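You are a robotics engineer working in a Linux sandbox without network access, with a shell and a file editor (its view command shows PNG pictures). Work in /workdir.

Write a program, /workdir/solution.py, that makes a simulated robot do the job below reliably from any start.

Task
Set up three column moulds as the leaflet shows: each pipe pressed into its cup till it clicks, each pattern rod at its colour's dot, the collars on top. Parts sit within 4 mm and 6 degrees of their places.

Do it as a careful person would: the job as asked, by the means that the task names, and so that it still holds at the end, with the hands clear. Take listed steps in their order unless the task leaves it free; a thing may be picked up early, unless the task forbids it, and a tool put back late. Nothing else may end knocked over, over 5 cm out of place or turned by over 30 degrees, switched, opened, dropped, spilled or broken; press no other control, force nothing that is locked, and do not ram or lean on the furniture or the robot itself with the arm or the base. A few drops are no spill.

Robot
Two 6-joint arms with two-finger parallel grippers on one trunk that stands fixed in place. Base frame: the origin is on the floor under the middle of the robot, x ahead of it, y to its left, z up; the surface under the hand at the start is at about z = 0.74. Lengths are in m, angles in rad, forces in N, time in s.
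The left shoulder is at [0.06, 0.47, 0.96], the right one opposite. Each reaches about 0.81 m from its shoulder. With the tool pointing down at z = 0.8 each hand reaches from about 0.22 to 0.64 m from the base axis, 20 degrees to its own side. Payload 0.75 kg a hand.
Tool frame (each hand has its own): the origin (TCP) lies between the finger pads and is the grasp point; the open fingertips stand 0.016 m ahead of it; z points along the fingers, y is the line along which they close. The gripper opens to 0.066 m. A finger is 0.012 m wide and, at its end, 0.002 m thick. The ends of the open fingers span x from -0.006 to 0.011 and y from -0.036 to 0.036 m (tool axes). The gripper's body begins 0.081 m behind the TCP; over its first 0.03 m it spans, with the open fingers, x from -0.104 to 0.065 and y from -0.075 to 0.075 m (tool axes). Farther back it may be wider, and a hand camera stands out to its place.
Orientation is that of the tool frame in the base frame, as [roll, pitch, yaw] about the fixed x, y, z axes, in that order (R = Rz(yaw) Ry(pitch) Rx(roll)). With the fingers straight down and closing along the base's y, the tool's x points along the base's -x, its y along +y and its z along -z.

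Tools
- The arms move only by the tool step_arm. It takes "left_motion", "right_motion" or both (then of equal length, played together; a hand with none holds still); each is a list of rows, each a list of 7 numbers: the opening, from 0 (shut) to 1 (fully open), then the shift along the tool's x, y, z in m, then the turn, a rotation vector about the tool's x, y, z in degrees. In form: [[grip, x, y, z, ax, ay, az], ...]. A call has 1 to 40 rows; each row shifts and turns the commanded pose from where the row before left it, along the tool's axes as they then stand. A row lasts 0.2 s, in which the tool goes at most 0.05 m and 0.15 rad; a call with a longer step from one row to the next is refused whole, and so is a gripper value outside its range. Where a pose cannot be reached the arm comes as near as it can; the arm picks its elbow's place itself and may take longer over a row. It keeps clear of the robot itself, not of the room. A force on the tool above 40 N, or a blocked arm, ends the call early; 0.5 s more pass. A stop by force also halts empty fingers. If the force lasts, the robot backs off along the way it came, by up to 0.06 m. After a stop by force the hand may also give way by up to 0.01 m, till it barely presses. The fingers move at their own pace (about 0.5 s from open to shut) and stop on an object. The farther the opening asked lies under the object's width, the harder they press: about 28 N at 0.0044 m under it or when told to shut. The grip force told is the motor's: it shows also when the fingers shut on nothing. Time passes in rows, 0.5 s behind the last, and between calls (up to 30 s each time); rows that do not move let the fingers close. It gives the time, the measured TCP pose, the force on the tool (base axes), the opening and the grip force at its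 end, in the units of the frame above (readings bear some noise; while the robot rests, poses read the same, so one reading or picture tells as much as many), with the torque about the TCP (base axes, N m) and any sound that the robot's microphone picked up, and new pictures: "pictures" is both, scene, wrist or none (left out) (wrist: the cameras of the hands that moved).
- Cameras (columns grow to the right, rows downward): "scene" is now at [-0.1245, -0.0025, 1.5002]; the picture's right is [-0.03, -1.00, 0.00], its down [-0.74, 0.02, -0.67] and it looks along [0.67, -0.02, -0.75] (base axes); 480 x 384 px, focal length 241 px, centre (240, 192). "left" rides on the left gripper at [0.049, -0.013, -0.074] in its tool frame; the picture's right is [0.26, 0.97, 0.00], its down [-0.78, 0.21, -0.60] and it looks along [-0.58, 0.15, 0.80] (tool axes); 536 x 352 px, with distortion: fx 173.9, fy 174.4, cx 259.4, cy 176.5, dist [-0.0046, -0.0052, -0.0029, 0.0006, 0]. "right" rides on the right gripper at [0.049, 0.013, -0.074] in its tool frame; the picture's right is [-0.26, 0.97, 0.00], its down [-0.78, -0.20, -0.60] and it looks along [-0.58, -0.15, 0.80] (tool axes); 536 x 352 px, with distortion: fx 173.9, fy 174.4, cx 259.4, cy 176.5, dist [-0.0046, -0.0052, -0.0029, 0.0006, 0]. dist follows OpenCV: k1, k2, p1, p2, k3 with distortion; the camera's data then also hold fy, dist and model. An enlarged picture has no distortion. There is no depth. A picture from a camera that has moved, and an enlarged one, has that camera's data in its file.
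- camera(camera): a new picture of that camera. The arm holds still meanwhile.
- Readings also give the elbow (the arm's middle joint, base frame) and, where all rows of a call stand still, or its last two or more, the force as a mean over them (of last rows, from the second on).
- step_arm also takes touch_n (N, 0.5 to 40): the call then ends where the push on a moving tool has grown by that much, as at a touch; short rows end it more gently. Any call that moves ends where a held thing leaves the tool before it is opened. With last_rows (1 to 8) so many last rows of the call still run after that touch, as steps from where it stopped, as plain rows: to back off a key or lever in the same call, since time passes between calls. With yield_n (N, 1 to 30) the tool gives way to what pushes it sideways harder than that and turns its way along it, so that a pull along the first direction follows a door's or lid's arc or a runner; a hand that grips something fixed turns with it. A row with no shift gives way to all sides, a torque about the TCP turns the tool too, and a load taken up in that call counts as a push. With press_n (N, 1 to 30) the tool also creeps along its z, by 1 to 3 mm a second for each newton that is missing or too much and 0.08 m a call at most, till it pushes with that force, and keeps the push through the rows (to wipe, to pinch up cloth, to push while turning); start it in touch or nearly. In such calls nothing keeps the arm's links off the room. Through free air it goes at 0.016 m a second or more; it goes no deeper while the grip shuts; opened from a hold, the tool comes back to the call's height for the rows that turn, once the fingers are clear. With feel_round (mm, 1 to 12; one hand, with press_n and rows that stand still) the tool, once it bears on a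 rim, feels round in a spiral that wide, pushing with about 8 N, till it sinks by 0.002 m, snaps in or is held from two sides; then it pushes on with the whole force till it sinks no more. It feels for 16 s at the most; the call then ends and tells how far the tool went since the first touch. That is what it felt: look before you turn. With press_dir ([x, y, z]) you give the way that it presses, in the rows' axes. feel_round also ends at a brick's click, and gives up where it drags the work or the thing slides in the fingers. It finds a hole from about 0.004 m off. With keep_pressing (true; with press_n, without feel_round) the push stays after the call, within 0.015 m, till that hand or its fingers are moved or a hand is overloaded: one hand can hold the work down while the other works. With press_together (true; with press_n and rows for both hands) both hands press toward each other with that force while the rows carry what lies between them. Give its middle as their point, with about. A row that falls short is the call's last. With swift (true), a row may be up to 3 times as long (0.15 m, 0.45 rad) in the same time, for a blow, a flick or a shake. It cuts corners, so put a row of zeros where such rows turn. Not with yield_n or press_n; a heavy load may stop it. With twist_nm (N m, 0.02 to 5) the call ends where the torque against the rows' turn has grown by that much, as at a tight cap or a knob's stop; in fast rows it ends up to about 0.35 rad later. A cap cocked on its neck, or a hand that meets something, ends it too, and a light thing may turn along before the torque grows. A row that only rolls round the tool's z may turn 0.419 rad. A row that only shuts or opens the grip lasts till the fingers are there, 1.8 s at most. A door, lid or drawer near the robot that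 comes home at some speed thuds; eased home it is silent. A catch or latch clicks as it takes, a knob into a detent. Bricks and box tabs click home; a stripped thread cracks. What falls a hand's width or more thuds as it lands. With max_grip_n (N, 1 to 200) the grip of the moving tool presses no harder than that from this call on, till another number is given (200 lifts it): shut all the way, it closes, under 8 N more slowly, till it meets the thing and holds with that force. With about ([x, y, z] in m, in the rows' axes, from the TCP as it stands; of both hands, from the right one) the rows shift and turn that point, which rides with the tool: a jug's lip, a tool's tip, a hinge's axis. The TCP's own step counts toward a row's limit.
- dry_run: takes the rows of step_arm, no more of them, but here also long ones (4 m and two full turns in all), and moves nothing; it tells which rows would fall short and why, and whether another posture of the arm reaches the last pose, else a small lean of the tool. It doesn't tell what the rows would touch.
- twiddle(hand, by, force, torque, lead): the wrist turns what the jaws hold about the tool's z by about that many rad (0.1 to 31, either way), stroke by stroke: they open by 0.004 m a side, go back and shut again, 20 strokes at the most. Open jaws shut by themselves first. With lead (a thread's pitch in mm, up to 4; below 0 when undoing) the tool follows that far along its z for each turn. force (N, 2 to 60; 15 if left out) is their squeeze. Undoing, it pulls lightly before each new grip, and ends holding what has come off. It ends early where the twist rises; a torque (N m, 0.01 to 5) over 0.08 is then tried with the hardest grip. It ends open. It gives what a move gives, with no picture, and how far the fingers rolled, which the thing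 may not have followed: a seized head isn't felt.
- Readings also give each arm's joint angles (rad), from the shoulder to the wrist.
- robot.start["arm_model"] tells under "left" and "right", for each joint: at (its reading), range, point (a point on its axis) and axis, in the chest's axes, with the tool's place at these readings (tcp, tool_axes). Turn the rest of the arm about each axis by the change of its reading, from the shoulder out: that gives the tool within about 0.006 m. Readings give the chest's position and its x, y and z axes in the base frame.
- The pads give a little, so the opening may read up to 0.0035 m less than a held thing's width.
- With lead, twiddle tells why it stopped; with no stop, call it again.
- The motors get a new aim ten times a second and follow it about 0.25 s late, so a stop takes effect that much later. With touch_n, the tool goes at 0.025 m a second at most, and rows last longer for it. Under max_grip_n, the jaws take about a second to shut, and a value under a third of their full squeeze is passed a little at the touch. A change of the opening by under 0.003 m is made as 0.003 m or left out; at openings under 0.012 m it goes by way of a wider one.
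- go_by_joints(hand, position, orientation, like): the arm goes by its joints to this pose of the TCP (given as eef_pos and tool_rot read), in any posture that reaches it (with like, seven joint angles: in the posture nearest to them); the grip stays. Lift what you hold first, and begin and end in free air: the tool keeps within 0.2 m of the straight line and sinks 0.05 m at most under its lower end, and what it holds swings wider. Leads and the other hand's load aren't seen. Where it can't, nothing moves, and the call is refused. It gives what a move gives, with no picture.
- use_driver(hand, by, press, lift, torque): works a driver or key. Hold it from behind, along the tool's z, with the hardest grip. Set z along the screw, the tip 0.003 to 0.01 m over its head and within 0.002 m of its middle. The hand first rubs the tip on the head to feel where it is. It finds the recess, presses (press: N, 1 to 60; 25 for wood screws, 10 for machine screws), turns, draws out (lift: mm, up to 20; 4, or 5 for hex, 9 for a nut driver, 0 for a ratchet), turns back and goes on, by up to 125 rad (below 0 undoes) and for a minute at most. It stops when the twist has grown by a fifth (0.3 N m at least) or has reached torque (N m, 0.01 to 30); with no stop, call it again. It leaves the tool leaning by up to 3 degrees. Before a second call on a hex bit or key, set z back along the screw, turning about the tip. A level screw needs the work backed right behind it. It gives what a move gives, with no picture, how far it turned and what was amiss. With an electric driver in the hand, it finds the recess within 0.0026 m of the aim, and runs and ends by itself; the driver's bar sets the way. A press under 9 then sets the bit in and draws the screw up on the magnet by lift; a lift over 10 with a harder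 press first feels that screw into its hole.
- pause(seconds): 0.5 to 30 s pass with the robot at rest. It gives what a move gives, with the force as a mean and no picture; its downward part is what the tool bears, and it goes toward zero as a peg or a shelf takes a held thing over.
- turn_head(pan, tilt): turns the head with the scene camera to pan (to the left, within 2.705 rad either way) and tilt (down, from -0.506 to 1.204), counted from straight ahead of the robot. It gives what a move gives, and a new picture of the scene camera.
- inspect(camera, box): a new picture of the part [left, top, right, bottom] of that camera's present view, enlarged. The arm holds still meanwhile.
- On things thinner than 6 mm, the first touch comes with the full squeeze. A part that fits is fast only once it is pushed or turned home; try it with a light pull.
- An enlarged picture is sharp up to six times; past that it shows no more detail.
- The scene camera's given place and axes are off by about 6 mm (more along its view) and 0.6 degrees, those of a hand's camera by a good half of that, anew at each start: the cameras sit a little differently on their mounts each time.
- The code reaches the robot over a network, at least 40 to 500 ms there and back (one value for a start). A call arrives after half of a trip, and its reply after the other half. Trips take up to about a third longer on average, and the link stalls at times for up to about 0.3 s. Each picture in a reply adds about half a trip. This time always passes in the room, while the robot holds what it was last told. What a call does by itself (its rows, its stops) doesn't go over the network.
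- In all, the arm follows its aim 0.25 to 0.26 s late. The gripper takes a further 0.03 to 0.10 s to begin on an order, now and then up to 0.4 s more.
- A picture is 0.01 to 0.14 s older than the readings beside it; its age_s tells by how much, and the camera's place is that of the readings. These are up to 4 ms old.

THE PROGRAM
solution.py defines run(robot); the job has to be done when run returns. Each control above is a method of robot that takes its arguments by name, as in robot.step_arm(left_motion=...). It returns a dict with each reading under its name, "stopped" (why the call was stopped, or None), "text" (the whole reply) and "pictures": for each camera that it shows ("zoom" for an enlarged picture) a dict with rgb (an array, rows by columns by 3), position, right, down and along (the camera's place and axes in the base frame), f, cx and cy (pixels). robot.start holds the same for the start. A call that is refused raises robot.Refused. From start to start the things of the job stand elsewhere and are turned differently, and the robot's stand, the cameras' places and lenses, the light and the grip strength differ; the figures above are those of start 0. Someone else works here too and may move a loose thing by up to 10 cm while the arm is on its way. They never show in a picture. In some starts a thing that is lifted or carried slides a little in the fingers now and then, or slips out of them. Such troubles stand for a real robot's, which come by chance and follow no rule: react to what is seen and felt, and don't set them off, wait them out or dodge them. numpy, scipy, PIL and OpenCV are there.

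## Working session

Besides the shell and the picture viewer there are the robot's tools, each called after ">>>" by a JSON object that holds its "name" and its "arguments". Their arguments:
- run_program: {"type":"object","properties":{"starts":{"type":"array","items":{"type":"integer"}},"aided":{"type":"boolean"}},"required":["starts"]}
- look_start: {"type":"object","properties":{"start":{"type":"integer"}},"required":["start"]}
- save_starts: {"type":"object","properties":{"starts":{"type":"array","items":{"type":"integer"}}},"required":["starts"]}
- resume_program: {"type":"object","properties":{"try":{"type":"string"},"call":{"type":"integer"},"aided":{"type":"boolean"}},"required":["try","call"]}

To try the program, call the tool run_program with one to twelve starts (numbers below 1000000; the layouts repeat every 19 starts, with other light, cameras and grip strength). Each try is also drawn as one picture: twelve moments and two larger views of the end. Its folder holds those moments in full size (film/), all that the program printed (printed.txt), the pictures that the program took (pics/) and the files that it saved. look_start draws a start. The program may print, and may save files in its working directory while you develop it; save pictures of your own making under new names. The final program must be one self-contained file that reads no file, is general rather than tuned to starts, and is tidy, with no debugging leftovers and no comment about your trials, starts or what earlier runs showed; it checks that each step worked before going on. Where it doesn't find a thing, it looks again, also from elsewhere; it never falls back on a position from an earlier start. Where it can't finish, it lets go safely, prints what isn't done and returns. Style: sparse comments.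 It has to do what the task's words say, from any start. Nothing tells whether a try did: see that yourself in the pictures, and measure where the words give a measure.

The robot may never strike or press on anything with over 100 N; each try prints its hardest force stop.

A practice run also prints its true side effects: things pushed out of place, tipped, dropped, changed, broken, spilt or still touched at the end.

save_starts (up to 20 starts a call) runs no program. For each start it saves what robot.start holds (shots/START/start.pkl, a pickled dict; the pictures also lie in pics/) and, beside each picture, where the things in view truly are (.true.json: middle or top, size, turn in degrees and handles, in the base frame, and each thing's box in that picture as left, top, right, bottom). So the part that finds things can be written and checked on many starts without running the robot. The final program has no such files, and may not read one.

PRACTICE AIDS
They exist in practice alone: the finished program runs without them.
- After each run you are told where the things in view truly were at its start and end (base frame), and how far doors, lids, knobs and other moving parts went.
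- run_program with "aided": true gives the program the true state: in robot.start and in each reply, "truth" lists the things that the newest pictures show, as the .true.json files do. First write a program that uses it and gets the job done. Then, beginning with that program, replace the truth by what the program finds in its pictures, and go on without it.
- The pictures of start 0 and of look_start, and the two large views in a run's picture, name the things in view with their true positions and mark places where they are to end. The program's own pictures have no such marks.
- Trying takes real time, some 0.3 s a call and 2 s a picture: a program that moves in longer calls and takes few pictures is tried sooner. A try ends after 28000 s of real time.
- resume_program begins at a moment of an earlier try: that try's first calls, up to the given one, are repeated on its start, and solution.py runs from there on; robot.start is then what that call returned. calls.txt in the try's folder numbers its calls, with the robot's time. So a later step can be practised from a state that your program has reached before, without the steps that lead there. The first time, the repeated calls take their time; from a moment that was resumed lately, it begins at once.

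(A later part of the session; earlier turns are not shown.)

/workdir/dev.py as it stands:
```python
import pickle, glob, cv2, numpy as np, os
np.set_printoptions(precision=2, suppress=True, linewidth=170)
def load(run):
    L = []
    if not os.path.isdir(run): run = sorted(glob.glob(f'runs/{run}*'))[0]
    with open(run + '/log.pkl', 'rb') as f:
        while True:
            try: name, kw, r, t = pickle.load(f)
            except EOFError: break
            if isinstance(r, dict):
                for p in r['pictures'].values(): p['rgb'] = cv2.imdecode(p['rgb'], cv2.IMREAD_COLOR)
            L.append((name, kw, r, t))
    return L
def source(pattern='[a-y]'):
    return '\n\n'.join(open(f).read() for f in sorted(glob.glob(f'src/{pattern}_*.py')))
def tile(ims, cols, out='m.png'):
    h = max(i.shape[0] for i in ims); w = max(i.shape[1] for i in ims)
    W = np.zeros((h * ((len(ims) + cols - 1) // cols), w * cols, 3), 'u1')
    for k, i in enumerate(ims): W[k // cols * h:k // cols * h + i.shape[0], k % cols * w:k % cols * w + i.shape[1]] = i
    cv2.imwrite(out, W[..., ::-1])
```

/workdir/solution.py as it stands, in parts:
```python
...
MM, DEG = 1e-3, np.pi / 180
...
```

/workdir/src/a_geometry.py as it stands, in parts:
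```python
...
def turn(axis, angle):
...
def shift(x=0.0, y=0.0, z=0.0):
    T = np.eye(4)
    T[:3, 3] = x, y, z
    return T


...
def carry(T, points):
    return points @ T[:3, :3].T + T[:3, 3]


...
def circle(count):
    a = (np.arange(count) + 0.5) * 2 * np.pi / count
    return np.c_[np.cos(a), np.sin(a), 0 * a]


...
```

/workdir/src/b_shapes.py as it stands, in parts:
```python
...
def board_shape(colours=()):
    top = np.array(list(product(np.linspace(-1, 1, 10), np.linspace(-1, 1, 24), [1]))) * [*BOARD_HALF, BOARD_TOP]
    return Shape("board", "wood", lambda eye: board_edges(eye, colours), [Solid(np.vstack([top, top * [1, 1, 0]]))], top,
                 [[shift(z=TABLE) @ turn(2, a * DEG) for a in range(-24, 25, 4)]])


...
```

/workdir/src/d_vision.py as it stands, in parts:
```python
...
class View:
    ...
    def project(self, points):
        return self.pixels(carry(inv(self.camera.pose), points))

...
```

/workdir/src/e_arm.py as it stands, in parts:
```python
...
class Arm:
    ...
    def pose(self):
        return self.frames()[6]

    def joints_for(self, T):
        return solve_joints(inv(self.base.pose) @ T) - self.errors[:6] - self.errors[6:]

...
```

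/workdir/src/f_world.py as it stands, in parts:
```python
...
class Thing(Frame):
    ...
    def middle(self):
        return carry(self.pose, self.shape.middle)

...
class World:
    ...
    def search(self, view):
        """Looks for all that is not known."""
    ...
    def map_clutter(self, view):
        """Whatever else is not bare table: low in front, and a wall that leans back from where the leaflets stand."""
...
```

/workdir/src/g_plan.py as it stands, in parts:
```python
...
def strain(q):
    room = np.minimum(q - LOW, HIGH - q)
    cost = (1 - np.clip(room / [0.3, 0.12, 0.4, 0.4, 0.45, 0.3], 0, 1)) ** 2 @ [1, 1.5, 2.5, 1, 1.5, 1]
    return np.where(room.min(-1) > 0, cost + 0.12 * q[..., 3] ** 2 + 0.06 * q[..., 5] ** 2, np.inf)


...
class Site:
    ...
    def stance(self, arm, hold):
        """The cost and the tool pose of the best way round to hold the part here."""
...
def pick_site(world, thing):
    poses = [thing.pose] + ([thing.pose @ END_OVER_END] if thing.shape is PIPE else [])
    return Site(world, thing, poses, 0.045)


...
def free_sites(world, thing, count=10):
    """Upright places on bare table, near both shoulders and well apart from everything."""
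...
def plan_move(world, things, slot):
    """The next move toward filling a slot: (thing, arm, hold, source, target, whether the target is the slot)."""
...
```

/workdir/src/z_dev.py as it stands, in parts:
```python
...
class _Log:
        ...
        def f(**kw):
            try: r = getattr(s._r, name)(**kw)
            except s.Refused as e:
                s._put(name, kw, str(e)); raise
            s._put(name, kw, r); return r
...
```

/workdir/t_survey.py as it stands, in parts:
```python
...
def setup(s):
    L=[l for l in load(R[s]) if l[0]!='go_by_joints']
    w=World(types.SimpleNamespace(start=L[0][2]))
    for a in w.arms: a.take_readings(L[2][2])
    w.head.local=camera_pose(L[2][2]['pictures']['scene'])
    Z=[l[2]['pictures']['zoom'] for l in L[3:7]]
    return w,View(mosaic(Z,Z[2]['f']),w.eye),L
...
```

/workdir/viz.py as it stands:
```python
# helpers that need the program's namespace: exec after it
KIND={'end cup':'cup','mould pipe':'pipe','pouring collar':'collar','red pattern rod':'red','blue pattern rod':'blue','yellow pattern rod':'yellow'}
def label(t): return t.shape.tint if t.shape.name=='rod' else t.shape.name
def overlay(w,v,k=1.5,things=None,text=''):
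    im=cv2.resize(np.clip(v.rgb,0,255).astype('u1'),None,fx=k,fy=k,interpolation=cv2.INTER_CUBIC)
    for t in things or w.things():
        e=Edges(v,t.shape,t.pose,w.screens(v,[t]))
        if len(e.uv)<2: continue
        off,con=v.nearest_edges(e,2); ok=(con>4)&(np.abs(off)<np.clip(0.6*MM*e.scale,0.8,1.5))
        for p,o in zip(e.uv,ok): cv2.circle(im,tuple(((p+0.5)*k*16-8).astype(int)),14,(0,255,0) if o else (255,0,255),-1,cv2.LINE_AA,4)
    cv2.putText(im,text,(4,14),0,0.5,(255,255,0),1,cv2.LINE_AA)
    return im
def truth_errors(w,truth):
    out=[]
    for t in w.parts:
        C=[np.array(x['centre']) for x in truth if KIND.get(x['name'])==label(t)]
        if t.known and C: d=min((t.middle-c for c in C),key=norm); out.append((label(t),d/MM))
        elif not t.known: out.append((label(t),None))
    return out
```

```bash
cd /workdir && export OMP_NUM_THREADS=1 && cat > t_plan.py <<'E'
from t_survey import *
import pickle,os
exec(source('g'))
def cached(s):
    w,v,L=setup(s); fn=f'cache/w{s}.pkl'; os.makedirs('cache',exist_ok=True)
    if os.path.exists(fn):
        P,eye,dots=pickle.load(open(fn,'rb'))
        for t,p in zip([w.board]+w.parts,P): t.lay(p,2,2)
        w.eye.local=eye; w.dots=dots; w.board.shape=board_shape(dots)
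    else:
        w.search(v); pickle.dump(([t.pose for t in [w.board]+w.parts],w.eye.local,w.dots),open(fn,'wb'))
    w.map_clutter(v)
    return w,v
if __name__=='__main__':
  ims=[]
  for s in map(int,sys.argv[1:]):
    w,v=cached(s); t0=time.time(); out=[]
    im=np.clip(v.rgb,0,255).astype('u1').copy()
    for p in v.project(w.clutter): cv2.circle(im,tuple(p.astype(int)),1,(255,0,0),-1)
    far=lambda k:-min(norm(carry(w.board.pose,np.r_[SLOTS[k],0])-a.shoulder[:3,3]) for a in w.arms)
    for name in PARTS:
        for slot in sorted(range(3),key=far):
            for tries in range(4):
                T=[t for t in w.parts if t.shape.name==name and t.slot is None and (name!='rod' or t.shape.tint==w.dots[slot])]
                m=plan_move(w,T,slot)
                if m is None: out.append(f'{name}{slot}:NONE'); break
                t,arm,hold,src,dst,fin=m
                c1,T1=src.stance(arm,hold); c2,T2=dst.stance(arm,hold)
                out.append('%s%s:%s t%d h%d %.1f/%.1f'%(name[:3],slot if fin else '~',arm.name[0],round(np.degrees(np.arccos(-hold[2,2]))),carry(hold,PINCH)[2]/MM+.5,c1,c2))
                a,b=v.project(np.array([t.middle,carry(dst.poses[0],t.shape.middle)])).astype(int); cv2.arrowedLine(im,tuple(a),tuple(b),(0,255,0) if arm.name=='left' else (0,0,255),1,cv2.LINE_AA,0,0.05)
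                t.lay(dst.poses[0],2,2); t.moves+=1
                if fin: t.slot=slot; break
    print(s,'t%.0f'%(time.time()-t0),' | '.join(out),flush=True); ims.append(im[100:560,50:900])
  tile(ims,2,f'm{sys.argv[1]}.png')
E
(timeout 550 python3 t_plan.py 0 1 2 3 4 5 > o1.txt 2>&1 &  timeout 550 python3 t_plan.py 6 7 8 9 10 11 > o2.txt 2>&1; wait); cat o1.txt o2.txt
```

```text
0 t4 cup0:r t20 h17 0.0/0.0 | cup~:l t0 h17 0.0/0.0 | cup1:r t0 h17 0.0/0.0 | cup~:l t20 h17 0.5/0.0 | cup2:r t0 h17 0.0/0.0 | pip0:l t50 h40 0.2/0.2 | pip1:r t50 h40 0.9/0.4 | pip~:l t70 h85 1.5/0.5 | pip2:r t0 h85 0.0/0.0 | rod0:r t30 h129 0.1/0.0 | rod1:r t40 h129 0.3/0.2 | rod2:r t10 h129 0.0/0.0 | col0:r t20 h19 0.3/0.2 | col1:r t10 h19 0.4/0.0 | col2:r t20 h19 0.5/0.0
1 t5 cup1:r t20 h17 0.0/0.0 | cup0:l t10 h17 0.0/0.0 | cup~:l t20 h17 0.0/0.0 | cup2:r t10 h17 0.0/0.0 | pip1:l t50 h55 0.0/0.2 | pip0:l t50 h40 0.1/0.3 | pip~:l t60 h40 1.1/0.4 | pip2:r t10 h85 0.0/0.0 | rod1:r t30 h129 0.0/0.2 | rod~:r t40 h129 0.0/0.1 | rod0:l t20 h129 0.0/0.5 | rod2:r t20 h129 0.0/0.0 | col1:r t30 h19 0.2/0.1 | col~:r t0 h19 0.1/0.0 | col0:l t20 h19 0.0/0.0 | col2:r t50 h19 1.6/0.3
2 t7 cup0:r t20 h17 0.0/0.0 | cup1:r t30 h17 0.2/0.2 | cup~:l t40 h17 0.8/0.2 | cup2:r t0 h17 0.0/0.1 | pip0:l t50 h55 0.0/0.2 | pip~:l t60 h40 0.1/0.4 | pip1:r t10 h85 0.0/0.0 | pip~:l t50 h85 0.3/0.3 | pip2:r t0 h85 0.0/0.0 | rod0:r t30 h129 0.2/0.0 | rod1:r t20 h129 0.0/0.0 | rod2:r t10 h129 0.0/0.0 | col0:r t30 h19 0.1/0.1 | col1:r t10 h19 0.1/0.0 | col2:r t0 h19 0.0/0.0
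3 t2 cup0:r t10 h17 0.0/0.0 | cup1:r t0 h17 0.0/0.0 | cup2:r t30 h17 0.1/0.3 | pip0:l t40 h55 0.2/0.1 | pip1:r t50 h55 0.3/0.3 | pip~:l t40 h85 0.1/0.2 | pip2:r t0 h85 0.0/0.0 | rod0:r t20 h129 0.0/0.0 | rod1:r t10 h129 0.1/0.0 | rod2:r t0 h129 0.0/0.0 | col0:r t10 h19 0.0/0.0 | col1:r t0 h19 0.0/0.0 | col2:r t20 h19 0.5/0.0
4 t5 cup1:r t20 h17 0.1/0.0 | cup0:l t10 h17 0.2/0.0 | cup~:l t30 h17 0.7/0.1 | cup2:r t0 h17 0.0/0.0 | pip1:l t30 h70 0.2/0.0 | pip0:l t50 h40 0.2/0.3 | pip~:l t80 h70 0.1/0.5 | pip2:r t10 h85 0.0/0.0 | rod1:r t40 h129 0.0/0.1 | rod~:r t10 h129 0.0/0.0 | rod0:l t20 h129 0.0/0.1 | rod2:r t20 h129 0.0/0.0 | col1:r t20 h19 0.0/0.1 | col~:r t0 h19 0.0/0.0 | col0:l t20 h19 0.0/0.0 | col2:r t10 h19 0.3/0.0
5 t5 cup0:r t0 h17 0.0/0.0 | cup1:r t30 h17 0.1/0.2 | cup2:r t30 h17 0.3/0.3 | pip0:r t50 h40 0.3/0.3 | pip~:l t70 h55 0.0/0.5 | pip1:r t0 h85 0.0/0.0 | pipe2:NONE | rod0:r t10 h129 0.0/0.0 | rod1:r t10 h129 0.0/0.0 | rod2:r t0 h129 0.0/0.0 | col0:r t10 h19 0.0/0.0 | col1:r t20 h19 0.0/0.0 | col2:r t20 h19 0.5/0.0
6 t5 cup0:r t0 h17 0.0/0.0 | cup1:r t0 h17 0.0/0.0 | cup2:r t20 h17 0.0/0.2 | pip0:r t50 h40 0.5/0.4 | pip~:l t60 h85 0.5/0.4 | pip1:r t0 h85 0.0/0.0 | pip~:l t50 h85 1.2/0.3 | pip2:r t0 h85 0.0/0.0 | rod0:r t0 h129 0.0/0.0 | rod1:r t10 h129 0.0/0.0 | rod2:r t0 h129 0.1/0.0 | col0:r t0 h19 0.0/0.0 | col1:r t0 h19 0.0/0.0 | col2:r t0 h19 0.0/0.0
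7 t6 cup0:r t10 h17 0.0/0.0 | cup1:r t10 h17 0.2/0.0 | cup~:l t30 h17 2.0/0.1 | cup2:r t0 h17 0.0/0.0 | pip0:l t40 h55 0.3/0.1 | pip~:l t60 h85 0.3/0.4 | pip1:r t0 h85 0.0/0.0 | pip~:l t70 h85 0.9/0.4 | pip2:r t0 h85 0.0/0.0 | rod0:r t20 h129 0.0/0.0 | rod1:r t10 h129 0.0/0.0 | rod2:r t0 h129 0.0/0.0 | col0:r t20 h19 0.0/0.0 | col1:r t0 h19 0.0/0.0 | col2:r t0 h19 0.1/0.0
8 t7 cup0:r t30 h17 0.2/0.0 | cup~:l t0 h17 0.0/0.0 | cup1:r t10 h17 0.0/0.0 | cup~:l t40 h17 0.7/0.2 | cup2:r t0 h17 0.0/0.0 | pip0:l t50 h40 0.1/0.5 | pip~:l t50 h85 0.3/0.3 | pip1:r t20 h85 0.0/0.0 | pip~:l t70 h70 0.0/0.5 | pip2:r t10 h85 0.0/0.0 | rod0:r t40 h129 0.2/0.0 | rod1:r t30 h129 0.2/0.0 | rod2:r t20 h129 0.0/0.0 | col0:r t40 h19 0.3/0.2 | col1:r t20 h19 0.2/0.0 | col2:r t40 h19 0.5/0.2
9 t5 cup1:r t30 h17 0.0/0.0 | cup0:l t10 h17 0.0/0.0 | cup~:l t0 h17 0.0/0.0 | cup2:r t10 h17 0.0/0.0 | pip1:l t50 h55 0.1/0.3 | pip0:l t50 h40 0.2/0.3 | pip~:l t60 h40 0.6/0.4 | pip2:r t10 h85 0.0/0.0 | rod1:r t30 h129 0.0/0.1 | rod0:l t30 h129 0.0/0.0 | rod2:r t20 h129 0.1/0.0 | col1:r t30 h19 0.1/0.1 | col~:r t0 h19 0.0/0.0 | col0:l t20 h19 0.0/0.0 | col2:r t10 h19 0.1/0.0
10 t7 cup0:r t0 h17 0.0/0.0 | cup1:r t0 h17 0.0/0.0 | cup2:r t20 h17 0.0/0.2 | pip0:r t60 h40 0.5/0.4 | pip1:r t50 h55 1.1/0.7 | pip~:l t60 h85 0.7/0.4 | pip2:r t10 h85 0.0/0.0 | rod0:r t0 h129 0.0/0.0 | rod1:r t0 h129 0.0/0.0 | rod2:r t0 h129 0.0/0.0 | col0:r t0 h19 0.0/0.0 | col1:r t0 h19 0.0/0.0 | col2:r t0 h19 0.3/0.0
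11 t8 cup0:r t10 h17 0.0/0.0 | cup1:r t30 h17 1.5/0.2 | cup~:l t30 h17 1.6/0.1 | cup2:r t0 h17 0.0/0.0 | pip0:l t40 h55 0.4/0.2 | pip~:l t50 h85 0.1/0.3 | pip1:r t0 h85 0.0/0.0 | pip~:l t70 h85 0.3/0.5 | pip2:r t0 h85 0.0/0.0 | rod0:r t20 h129 0.0/0.0 | rod1:r t10 h129 0.0/0.0 | rod2:r t0 h129 0.0/0.0 | col0:r t20 h19 0.4/0.0 | col1:r t0 h19 0.3/0.0 | col2:r t40 h19 0.6/0.3
```

```bash
cd /workdir && export OMP_NUM_THREADS=1 && (timeout 550 python3 t_plan.py 12 13 14 15 > o1.txt 2>&1 &  timeout 550 python3 t_plan.py 16 17 18 > o2.txt 2>&1; wait); cat o1.txt o2.txt
```

```text
12 t11 cup0:r t10 h17 0.0/0.0 | cup1:r t0 h17 0.0/0.0 | cup2:r t40 h17 0.6/1.0 | pip~:l t50 h85 0.2/0.3 | pip0:r t10 h55 0.0/0.0 | pip~:l t50 h85 0.2/0.3 | pip1:r t0 h85 0.0/0.0 | pipe2:NONE | rod0:r t20 h129 0.0/0.1 | rod1:r t20 h129 0.5/0.0 | rod2:r t10 h129 0.0/0.0 | col0:r t20 h19 0.1/0.0 | col1:r t10 h19 0.1/0.0 | col2:r t0 h19 0.1/0.0
13 t7 cup0:r t0 h17 0.0/0.0 | cup1:r t20 h17 0.0/0.1 | cup2:r t30 h17 0.7/0.3 | pip0:r t50 h55 1.0/0.3 | pip~:l t50 h55 0.2/0.3 | pip1:r t0 h85 0.0/0.0 | pip~:l t60 h85 0.4/0.4 | pip2:r t0 h85 0.0/0.0 | rod0:r t10 h129 0.0/0.1 | rod1:r t10 h129 0.0/0.0 | rod2:r t0 h129 0.0/0.0 | col0:r t10 h19 0.1/0.0 | col1:r t0 h19 0.0/0.0 | col2:r t20 h19 0.5/0.0
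14 t8 cup0:r t0 h17 0.0/0.0 | cup1:r t20 h17 0.0/0.1 | cup2:r t30 h17 0.0/0.3 | pip0:r t60 h40 0.6/0.4 | pip~:l t60 h85 0.2/0.4 | pip1:r t0 h85 0.0/0.0 | pipe2:NONE | rod0:r t20 h129 0.1/0.0 | rod1:r t10 h129 0.0/0.0 | rod2:r t0 h129 0.0/0.0 | col0:r t10 h19 0.0/0.0 | col1:r t0 h19 0.0/0.0 | col2:r t50 h19 1.9/0.4
15 t5 cup1:r t20 h17 0.0/0.0 | cup0:l t10 h17 0.0/0.0 | cup~:l t30 h17 0.1/0.1 | cup2:r t10 h17 0.0/0.1 | pip1:l t50 h55 0.0/0.2 | pip0:l t50 h40 0.0/0.3 | pip~:l t60 h85 0.2/0.4 | pip2:r t10 h85 0.0/0.0 | rod1:r t50 h129 0.3/0.2 | rod~:r t0 h129 0.0/0.0 | rod0:l t30 h129 0.0/0.0 | rod2:r t20 h129 0.0/0.0 | col1:r t30 h19 0.2/0.1 | col~:r t0 h19 0.0/0.0 | col0:l t20 h19 0.0/0.0 | col2:r t50 h19 2.0/0.3
16 t5 cup1:r t20 h17 0.1/0.0 | cup0:l t30 h17 0.2/0.1 | cup~:l t40 h17 1.4/0.3 | cup2:r t0 h17 0.0/0.0 | pip1:l t30 h70 0.2/0.0 | pip0:l t50 h40 0.1/0.3 | pip~:l t50 h85 0.4/0.3 | pip2:r t0 h40 0.0/0.0 | rod1:r t30 h129 0.0/0.0 | rod0:l t30 h129 0.0/0.0 | rod2:r t20 h129 0.0/0.0 | col1:r t20 h19 0.0/0.1 | col~:r t0 h19 0.0/0.0 | col0:l t20 h19 0.0/0.0 | col2:r t10 h19 0.3/0.0
17 t7 cup1:r t20 h17 0.0/0.0 | cup0:l t10 h17 0.0/0.0 | cup~:l t30 h17 1.0/0.2 | cup2:r t10 h17 0.0/0.0 | pip1:l t50 h40 0.1/0.3 | pip0:l t60 h40 0.2/0.4 | pip~:l t60 h55 0.0/0.4 | pip2:r t10 h85 0.0/0.0 | rod1:r t50 h129 0.4/0.2 | rod~:r t10 h129 0.0/0.0 | rod0:l t20 h129 0.0/0.1 | rod2:r t20 h129 0.0/0.0 | col1:r t30 h19 0.3/0.1 | col~:r t0 h19 0.0/0.0 | col0:l t20 h19 0.0/0.0 | col2:r t50 h19 2.0/0.3
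18 t5 cup1:r t20 h17 0.1/0.0 | cup0:l t10 h17 0.2/0.0 | cup~:l t40 h17 1.0/0.2 | cup2:r t0 h17 0.0/0.0 | pip1:l t30 h70 0.2/0.0 | pip0:l t50 h40 0.0/0.3 | pip~:l t60 h85 0.6/0.4 | pip2:r t10 h85 0.0/0.0 | rod1:r t30 h129 0.1/0.0 | rod~:r t0 h129 0.0/0.0 | rod0:l t20 h129 0.0/0.3 | rod2:r t20 h129 0.0/0.0 | col1:r t30 h19 0.1/0.1 | col~:r t0 h19 0.1/0.0 | col0:l t20 h19 0.0/0.0 | col2:r t10 h19 0.0/0.0
```

View /workdir/m0.png

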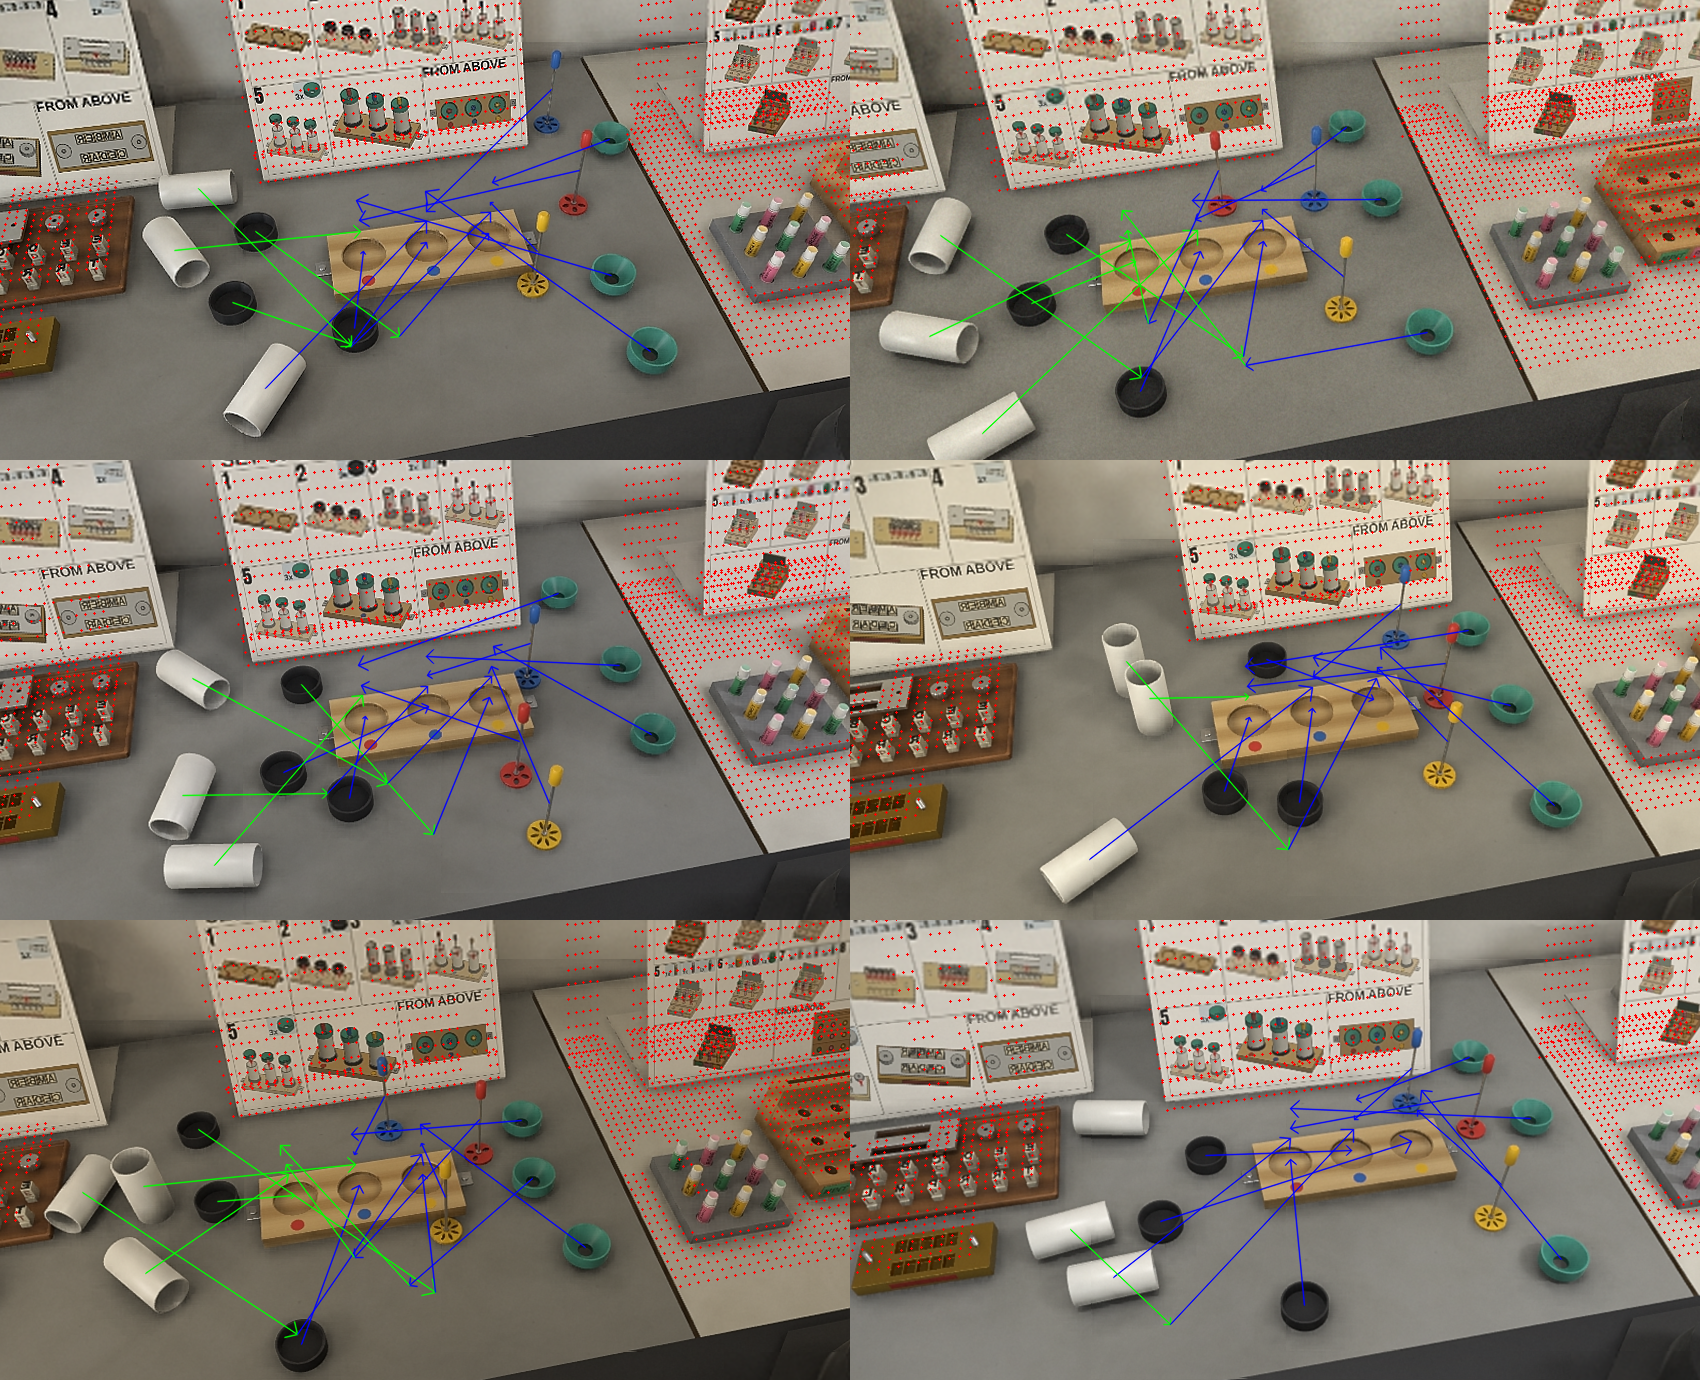

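```bash
cd /workdir && export OMP_NUM_THREADS=1 && cat > t_none.py <<'E'
from t_plan import *
for s in (5,12,14,0,6):
    w,v=cached(s)
    t=max([t for t in w.parts if t.shape is PIPE],key=lambda t:t.middle[0])
    for o in w.parts:
        if o.shape is CUP: o.known=False
    print(s,t.middle,t.pose[:3,2])
    src=pick_site(w,t); fs=free_sites(w,t)
    for a in w.arms:
      for roll in (0,1):
        for tilt in range(30,100,10):
            r=[]
            for h in (40,55,70,85):
                H=shift(z=h*MM)@turn(1,np.pi-tilt*DEG)@turn(2,np.pi*roll)@shift(*-PINCH)
                r.append((src.stance(a,H)[0],min(f.stance(a,H)[0] for f in fs)))
            if np.isfinite(np.array(r)[:,0]).any(): print('  ',a.name,roll,tilt,np.array(r).round(1).tolist())
E
python3 t_none.py
```

```text
5 [0.66 0.09 0.77] [ 0.22  0.97 -0.  ]
12 [0.67 0.11 0.77] [ 0.23  0.97 -0.  ]
14 [0.65 0.08 0.77] [ 0.74  0.67 -0.  ]
0 [0.69 0.18 0.77] [ 0.07  1.   -0.  ]
6 [ 0.63 -0.    0.77] [-0.82  0.57  0.  ]
   left 0 50 [[inf, 0.3], [inf, 0.3], [inf, 0.3], [5.2, 0.2]]
   left 1 40 [[inf, 0.1], [inf, 0.1], [inf, 0.1], [5.8, 0.1]]
   left 1 50 [[inf, 0.5], [inf, 0.1], [inf, 0.1], [3.6, 0.1]]
```

```bash
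cd /workdir && export OMP_NUM_THREADS=1 && cat > t_none.py <<'E'
from t_plan import *
for s in (5,12,14,0,6):
    w,v=cached(s)
    t=max([t for t in w.parts if t.shape is PIPE],key=lambda t:t.middle[0])
    for o in w.parts:
        if o.shape in(CUP,PIPE) and o is not t: o.known=False
    print(s,t.middle,t.pose[:3,2])
    src=pick_site(w,t); fs=free_sites(w,t)
    for a in w.arms:
      for roll in (0,1):
        for tilt in range(30,100,10):
            r=[]
            for h in (40,55,70,85):
                H=shift(z=h*MM)@turn(1,np.pi-tilt*DEG)@turn(2,np.pi*roll)@shift(*-PINCH)
                tools=np.vstack([p@SPINS@H for p in src.poses]); ok=np.isfinite(strain(a.joints_for(tools)))
                r.append((src.stance(a,H)[0],np.abs(tools[ok,2,1]).min() if ok.any() else np.inf))
            if np.isfinite(np.array(r)[:,1]).any(): print('  ',a.name,roll,tilt,np.array(r).round(1).tolist())
E
python3 t_none.py
```

```text
5 [0.66 0.09 0.77] [ 0.22  0.97 -0.  ]
   left 0 50 [[inf, 0.7], [inf, 0.7], [inf, 0.7], [inf, 0.7]]
   left 0 60 [[inf, 0.6], [inf, 0.6], [inf, 0.6], [inf, 0.6]]
   left 0 70 [[inf, 0.6], [inf, 0.6], [inf, 0.6], [inf, 0.6]]
   left 0 80 [[inf, 0.6], [inf, 0.6], [inf, 0.6], [inf, 0.6]]
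   left 0 90 [[inf, 0.6], [inf, 0.6], [inf, 0.6], [inf, 0.6]]
   left 1 50 [[inf, 0.7], [inf, 0.7], [inf, 0.6], [inf, 0.6]]
   left 1 60 [[inf, 0.6], [inf, 0.6], [inf, 0.6], [inf, 0.6]]
   left 1 70 [[inf, 0.6], [inf, 0.6], [inf, 0.6], [inf, 0.6]]
   left 1 80 [[inf, 0.6], [inf, 0.6], [inf, 0.6], [inf, 0.6]]
   left 1 90 [[inf, 0.6], [inf, 0.7], [inf, 0.6], [inf, 0.6]]
12 [0.67 0.11 0.77] [ 0.23  0.97 -0.  ]
   left 0 50 [[inf, inf], [inf, 0.9], [inf, 0.9], [inf, 0.7]]
   left 0 60 [[inf, 0.7], [inf, 0.7], [inf, 0.6], [inf, 0.6]]
   left 0 70 [[inf, 0.6], [inf, 0.6], [inf, 0.6], [inf, 0.6]]
   left 0 80 [[inf, 0.6], [inf, 0.6], [inf, 0.6], [inf, 0.6]]
   left 0 90 [[inf, 0.7], [inf, 0.7], [inf, 0.6], [inf, 0.6]]
   left 1 50 [[inf, inf], [inf, 0.7], [inf, 0.7], [inf, 0.7]]
   left 1 60 [[inf, 0.7], [inf, 0.6], [inf, 0.6], [inf, 0.6]]
   left 1 70 [[inf, 0.6], [inf, 0.6], [inf, 0.6], [inf, 0.6]]
   left 1 80 [[inf, 0.6], [inf, 0.6], [inf, 0.6], [inf, 0.6]]
   left 1 90 [[inf, 0.7], [inf, 0.7], [inf, 0.6], [inf, 0.6]]
14 [0.65 0.08 0.77] [ 0.74  0.67 -0.  ]
   left 0 60 [[inf, 0.7], [inf, 0.7], [inf, 0.6], [inf, 0.6]]
   left 0 70 [[inf, 0.6], [inf, 0.6], [inf, 0.6], [inf, 0.6]]
   left 0 80 [[inf, 0.6], [inf, 0.6], [inf, 0.6], [inf, 0.6]]
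   left 0 90 [[inf, 0.6], [inf, 0.6], [inf, 0.6], [inf, 0.6]]
   left 1 60 [[inf, 0.7], [inf, 0.6], [inf, 0.6], [inf, 0.6]]
   left 1 70 [[inf, 0.6], [inf, 0.6], [inf, 0.6], [inf, 0.6]]
   left 1 80 [[inf, 0.6], [inf, 0.6], [inf, 0.6], [inf, 0.6]]
   left 1 90 [[inf, 0.6], [inf, 0.6], [inf, 0.6], [inf, 0.6]]
0 [0.69 0.18 0.77] [ 0.07  1.   -0.  ]
   left 0 50 [[inf, 0.6], [inf, 0.6], [inf, 0.6], [inf, 0.6]]
   left 0 60 [[inf, 0.6], [inf, 0.6], [inf, 0.6], [2.2, 0.4]]
   left 0 70 [[inf, 0.6], [inf, 0.6], [2.2, 0.4], [1.5, 0.4]]
   left 0 80 [[inf, 0.6], [inf, 0.6], [inf, 0.6], [2.2, 0.4]]
   left 0 90 [[inf, 0.6], [inf, 0.6], [inf, 0.6], [inf, 0.6]]
   left 1 40 [[inf, inf], [inf, inf], [inf, 0.7], [inf, 0.7]]
   left 1 50 [[inf, 0.6], [inf, 0.6], [inf, 0.6], [inf, 0.6]]
   left 1 60 [[inf, 0.6], [inf, 0.6], [inf, 0.6], [2.0, 0.4]]
   left 1 70 [[inf, 0.6], [inf, 0.6], [2.3, 0.4], [1.6, 0.4]]
   left 1 80 [[inf, 0.6], [inf, 0.6], [inf, 0.6], [2.4, 0.4]]
   left 1 90 [[inf, 0.6], [inf, 0.6], [inf, 0.6], [inf, 0.6]]
6 [ 0.63 -0.    0.77] [-0.82  0.57  0.  ]
   left 0 30 [[inf, inf], [inf, inf], [inf, 0.4], [inf, 0.2]]
   left 0 40 [[inf, inf], [inf, 0.0], [inf, 0.2], [inf, 0.2]]
   left 0 50 [[inf, inf], [inf, inf], [inf, inf], [1.2, 0.0]]
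   left 1 30 [[inf, inf], [inf, inf], [5.3, 0.4], [4.7, 0.2]]
   left 1 40 [[inf, inf], [3.0, 0.2], [1.7, 0.2], [1.4, 0.2]]
   left 1 50 [[inf, inf], [inf, inf], [inf, inf], [0.5, 0.0]]
   right 0 70 [[inf, inf], [inf, inf], [inf, 0.7], [inf, 0.7]]
   right 0 80 [[inf, inf], [inf, 0.7], [inf, 0.7], [inf, 0.7]]
   right 0 90 [[inf, 0.9], [inf, inf], [inf, inf], [inf, 0.7]]
   right 1 70 [[inf, inf], [inf, 0.7], [inf, 0.7], [inf, 0.7]]
   right 1 80 [[inf, inf], [inf, 0.7], [inf, 0.7], [inf, 0.7]]
   right 1 90 [[inf, inf], [inf, inf], [inf, 0.9], [inf, 0.7]]
```

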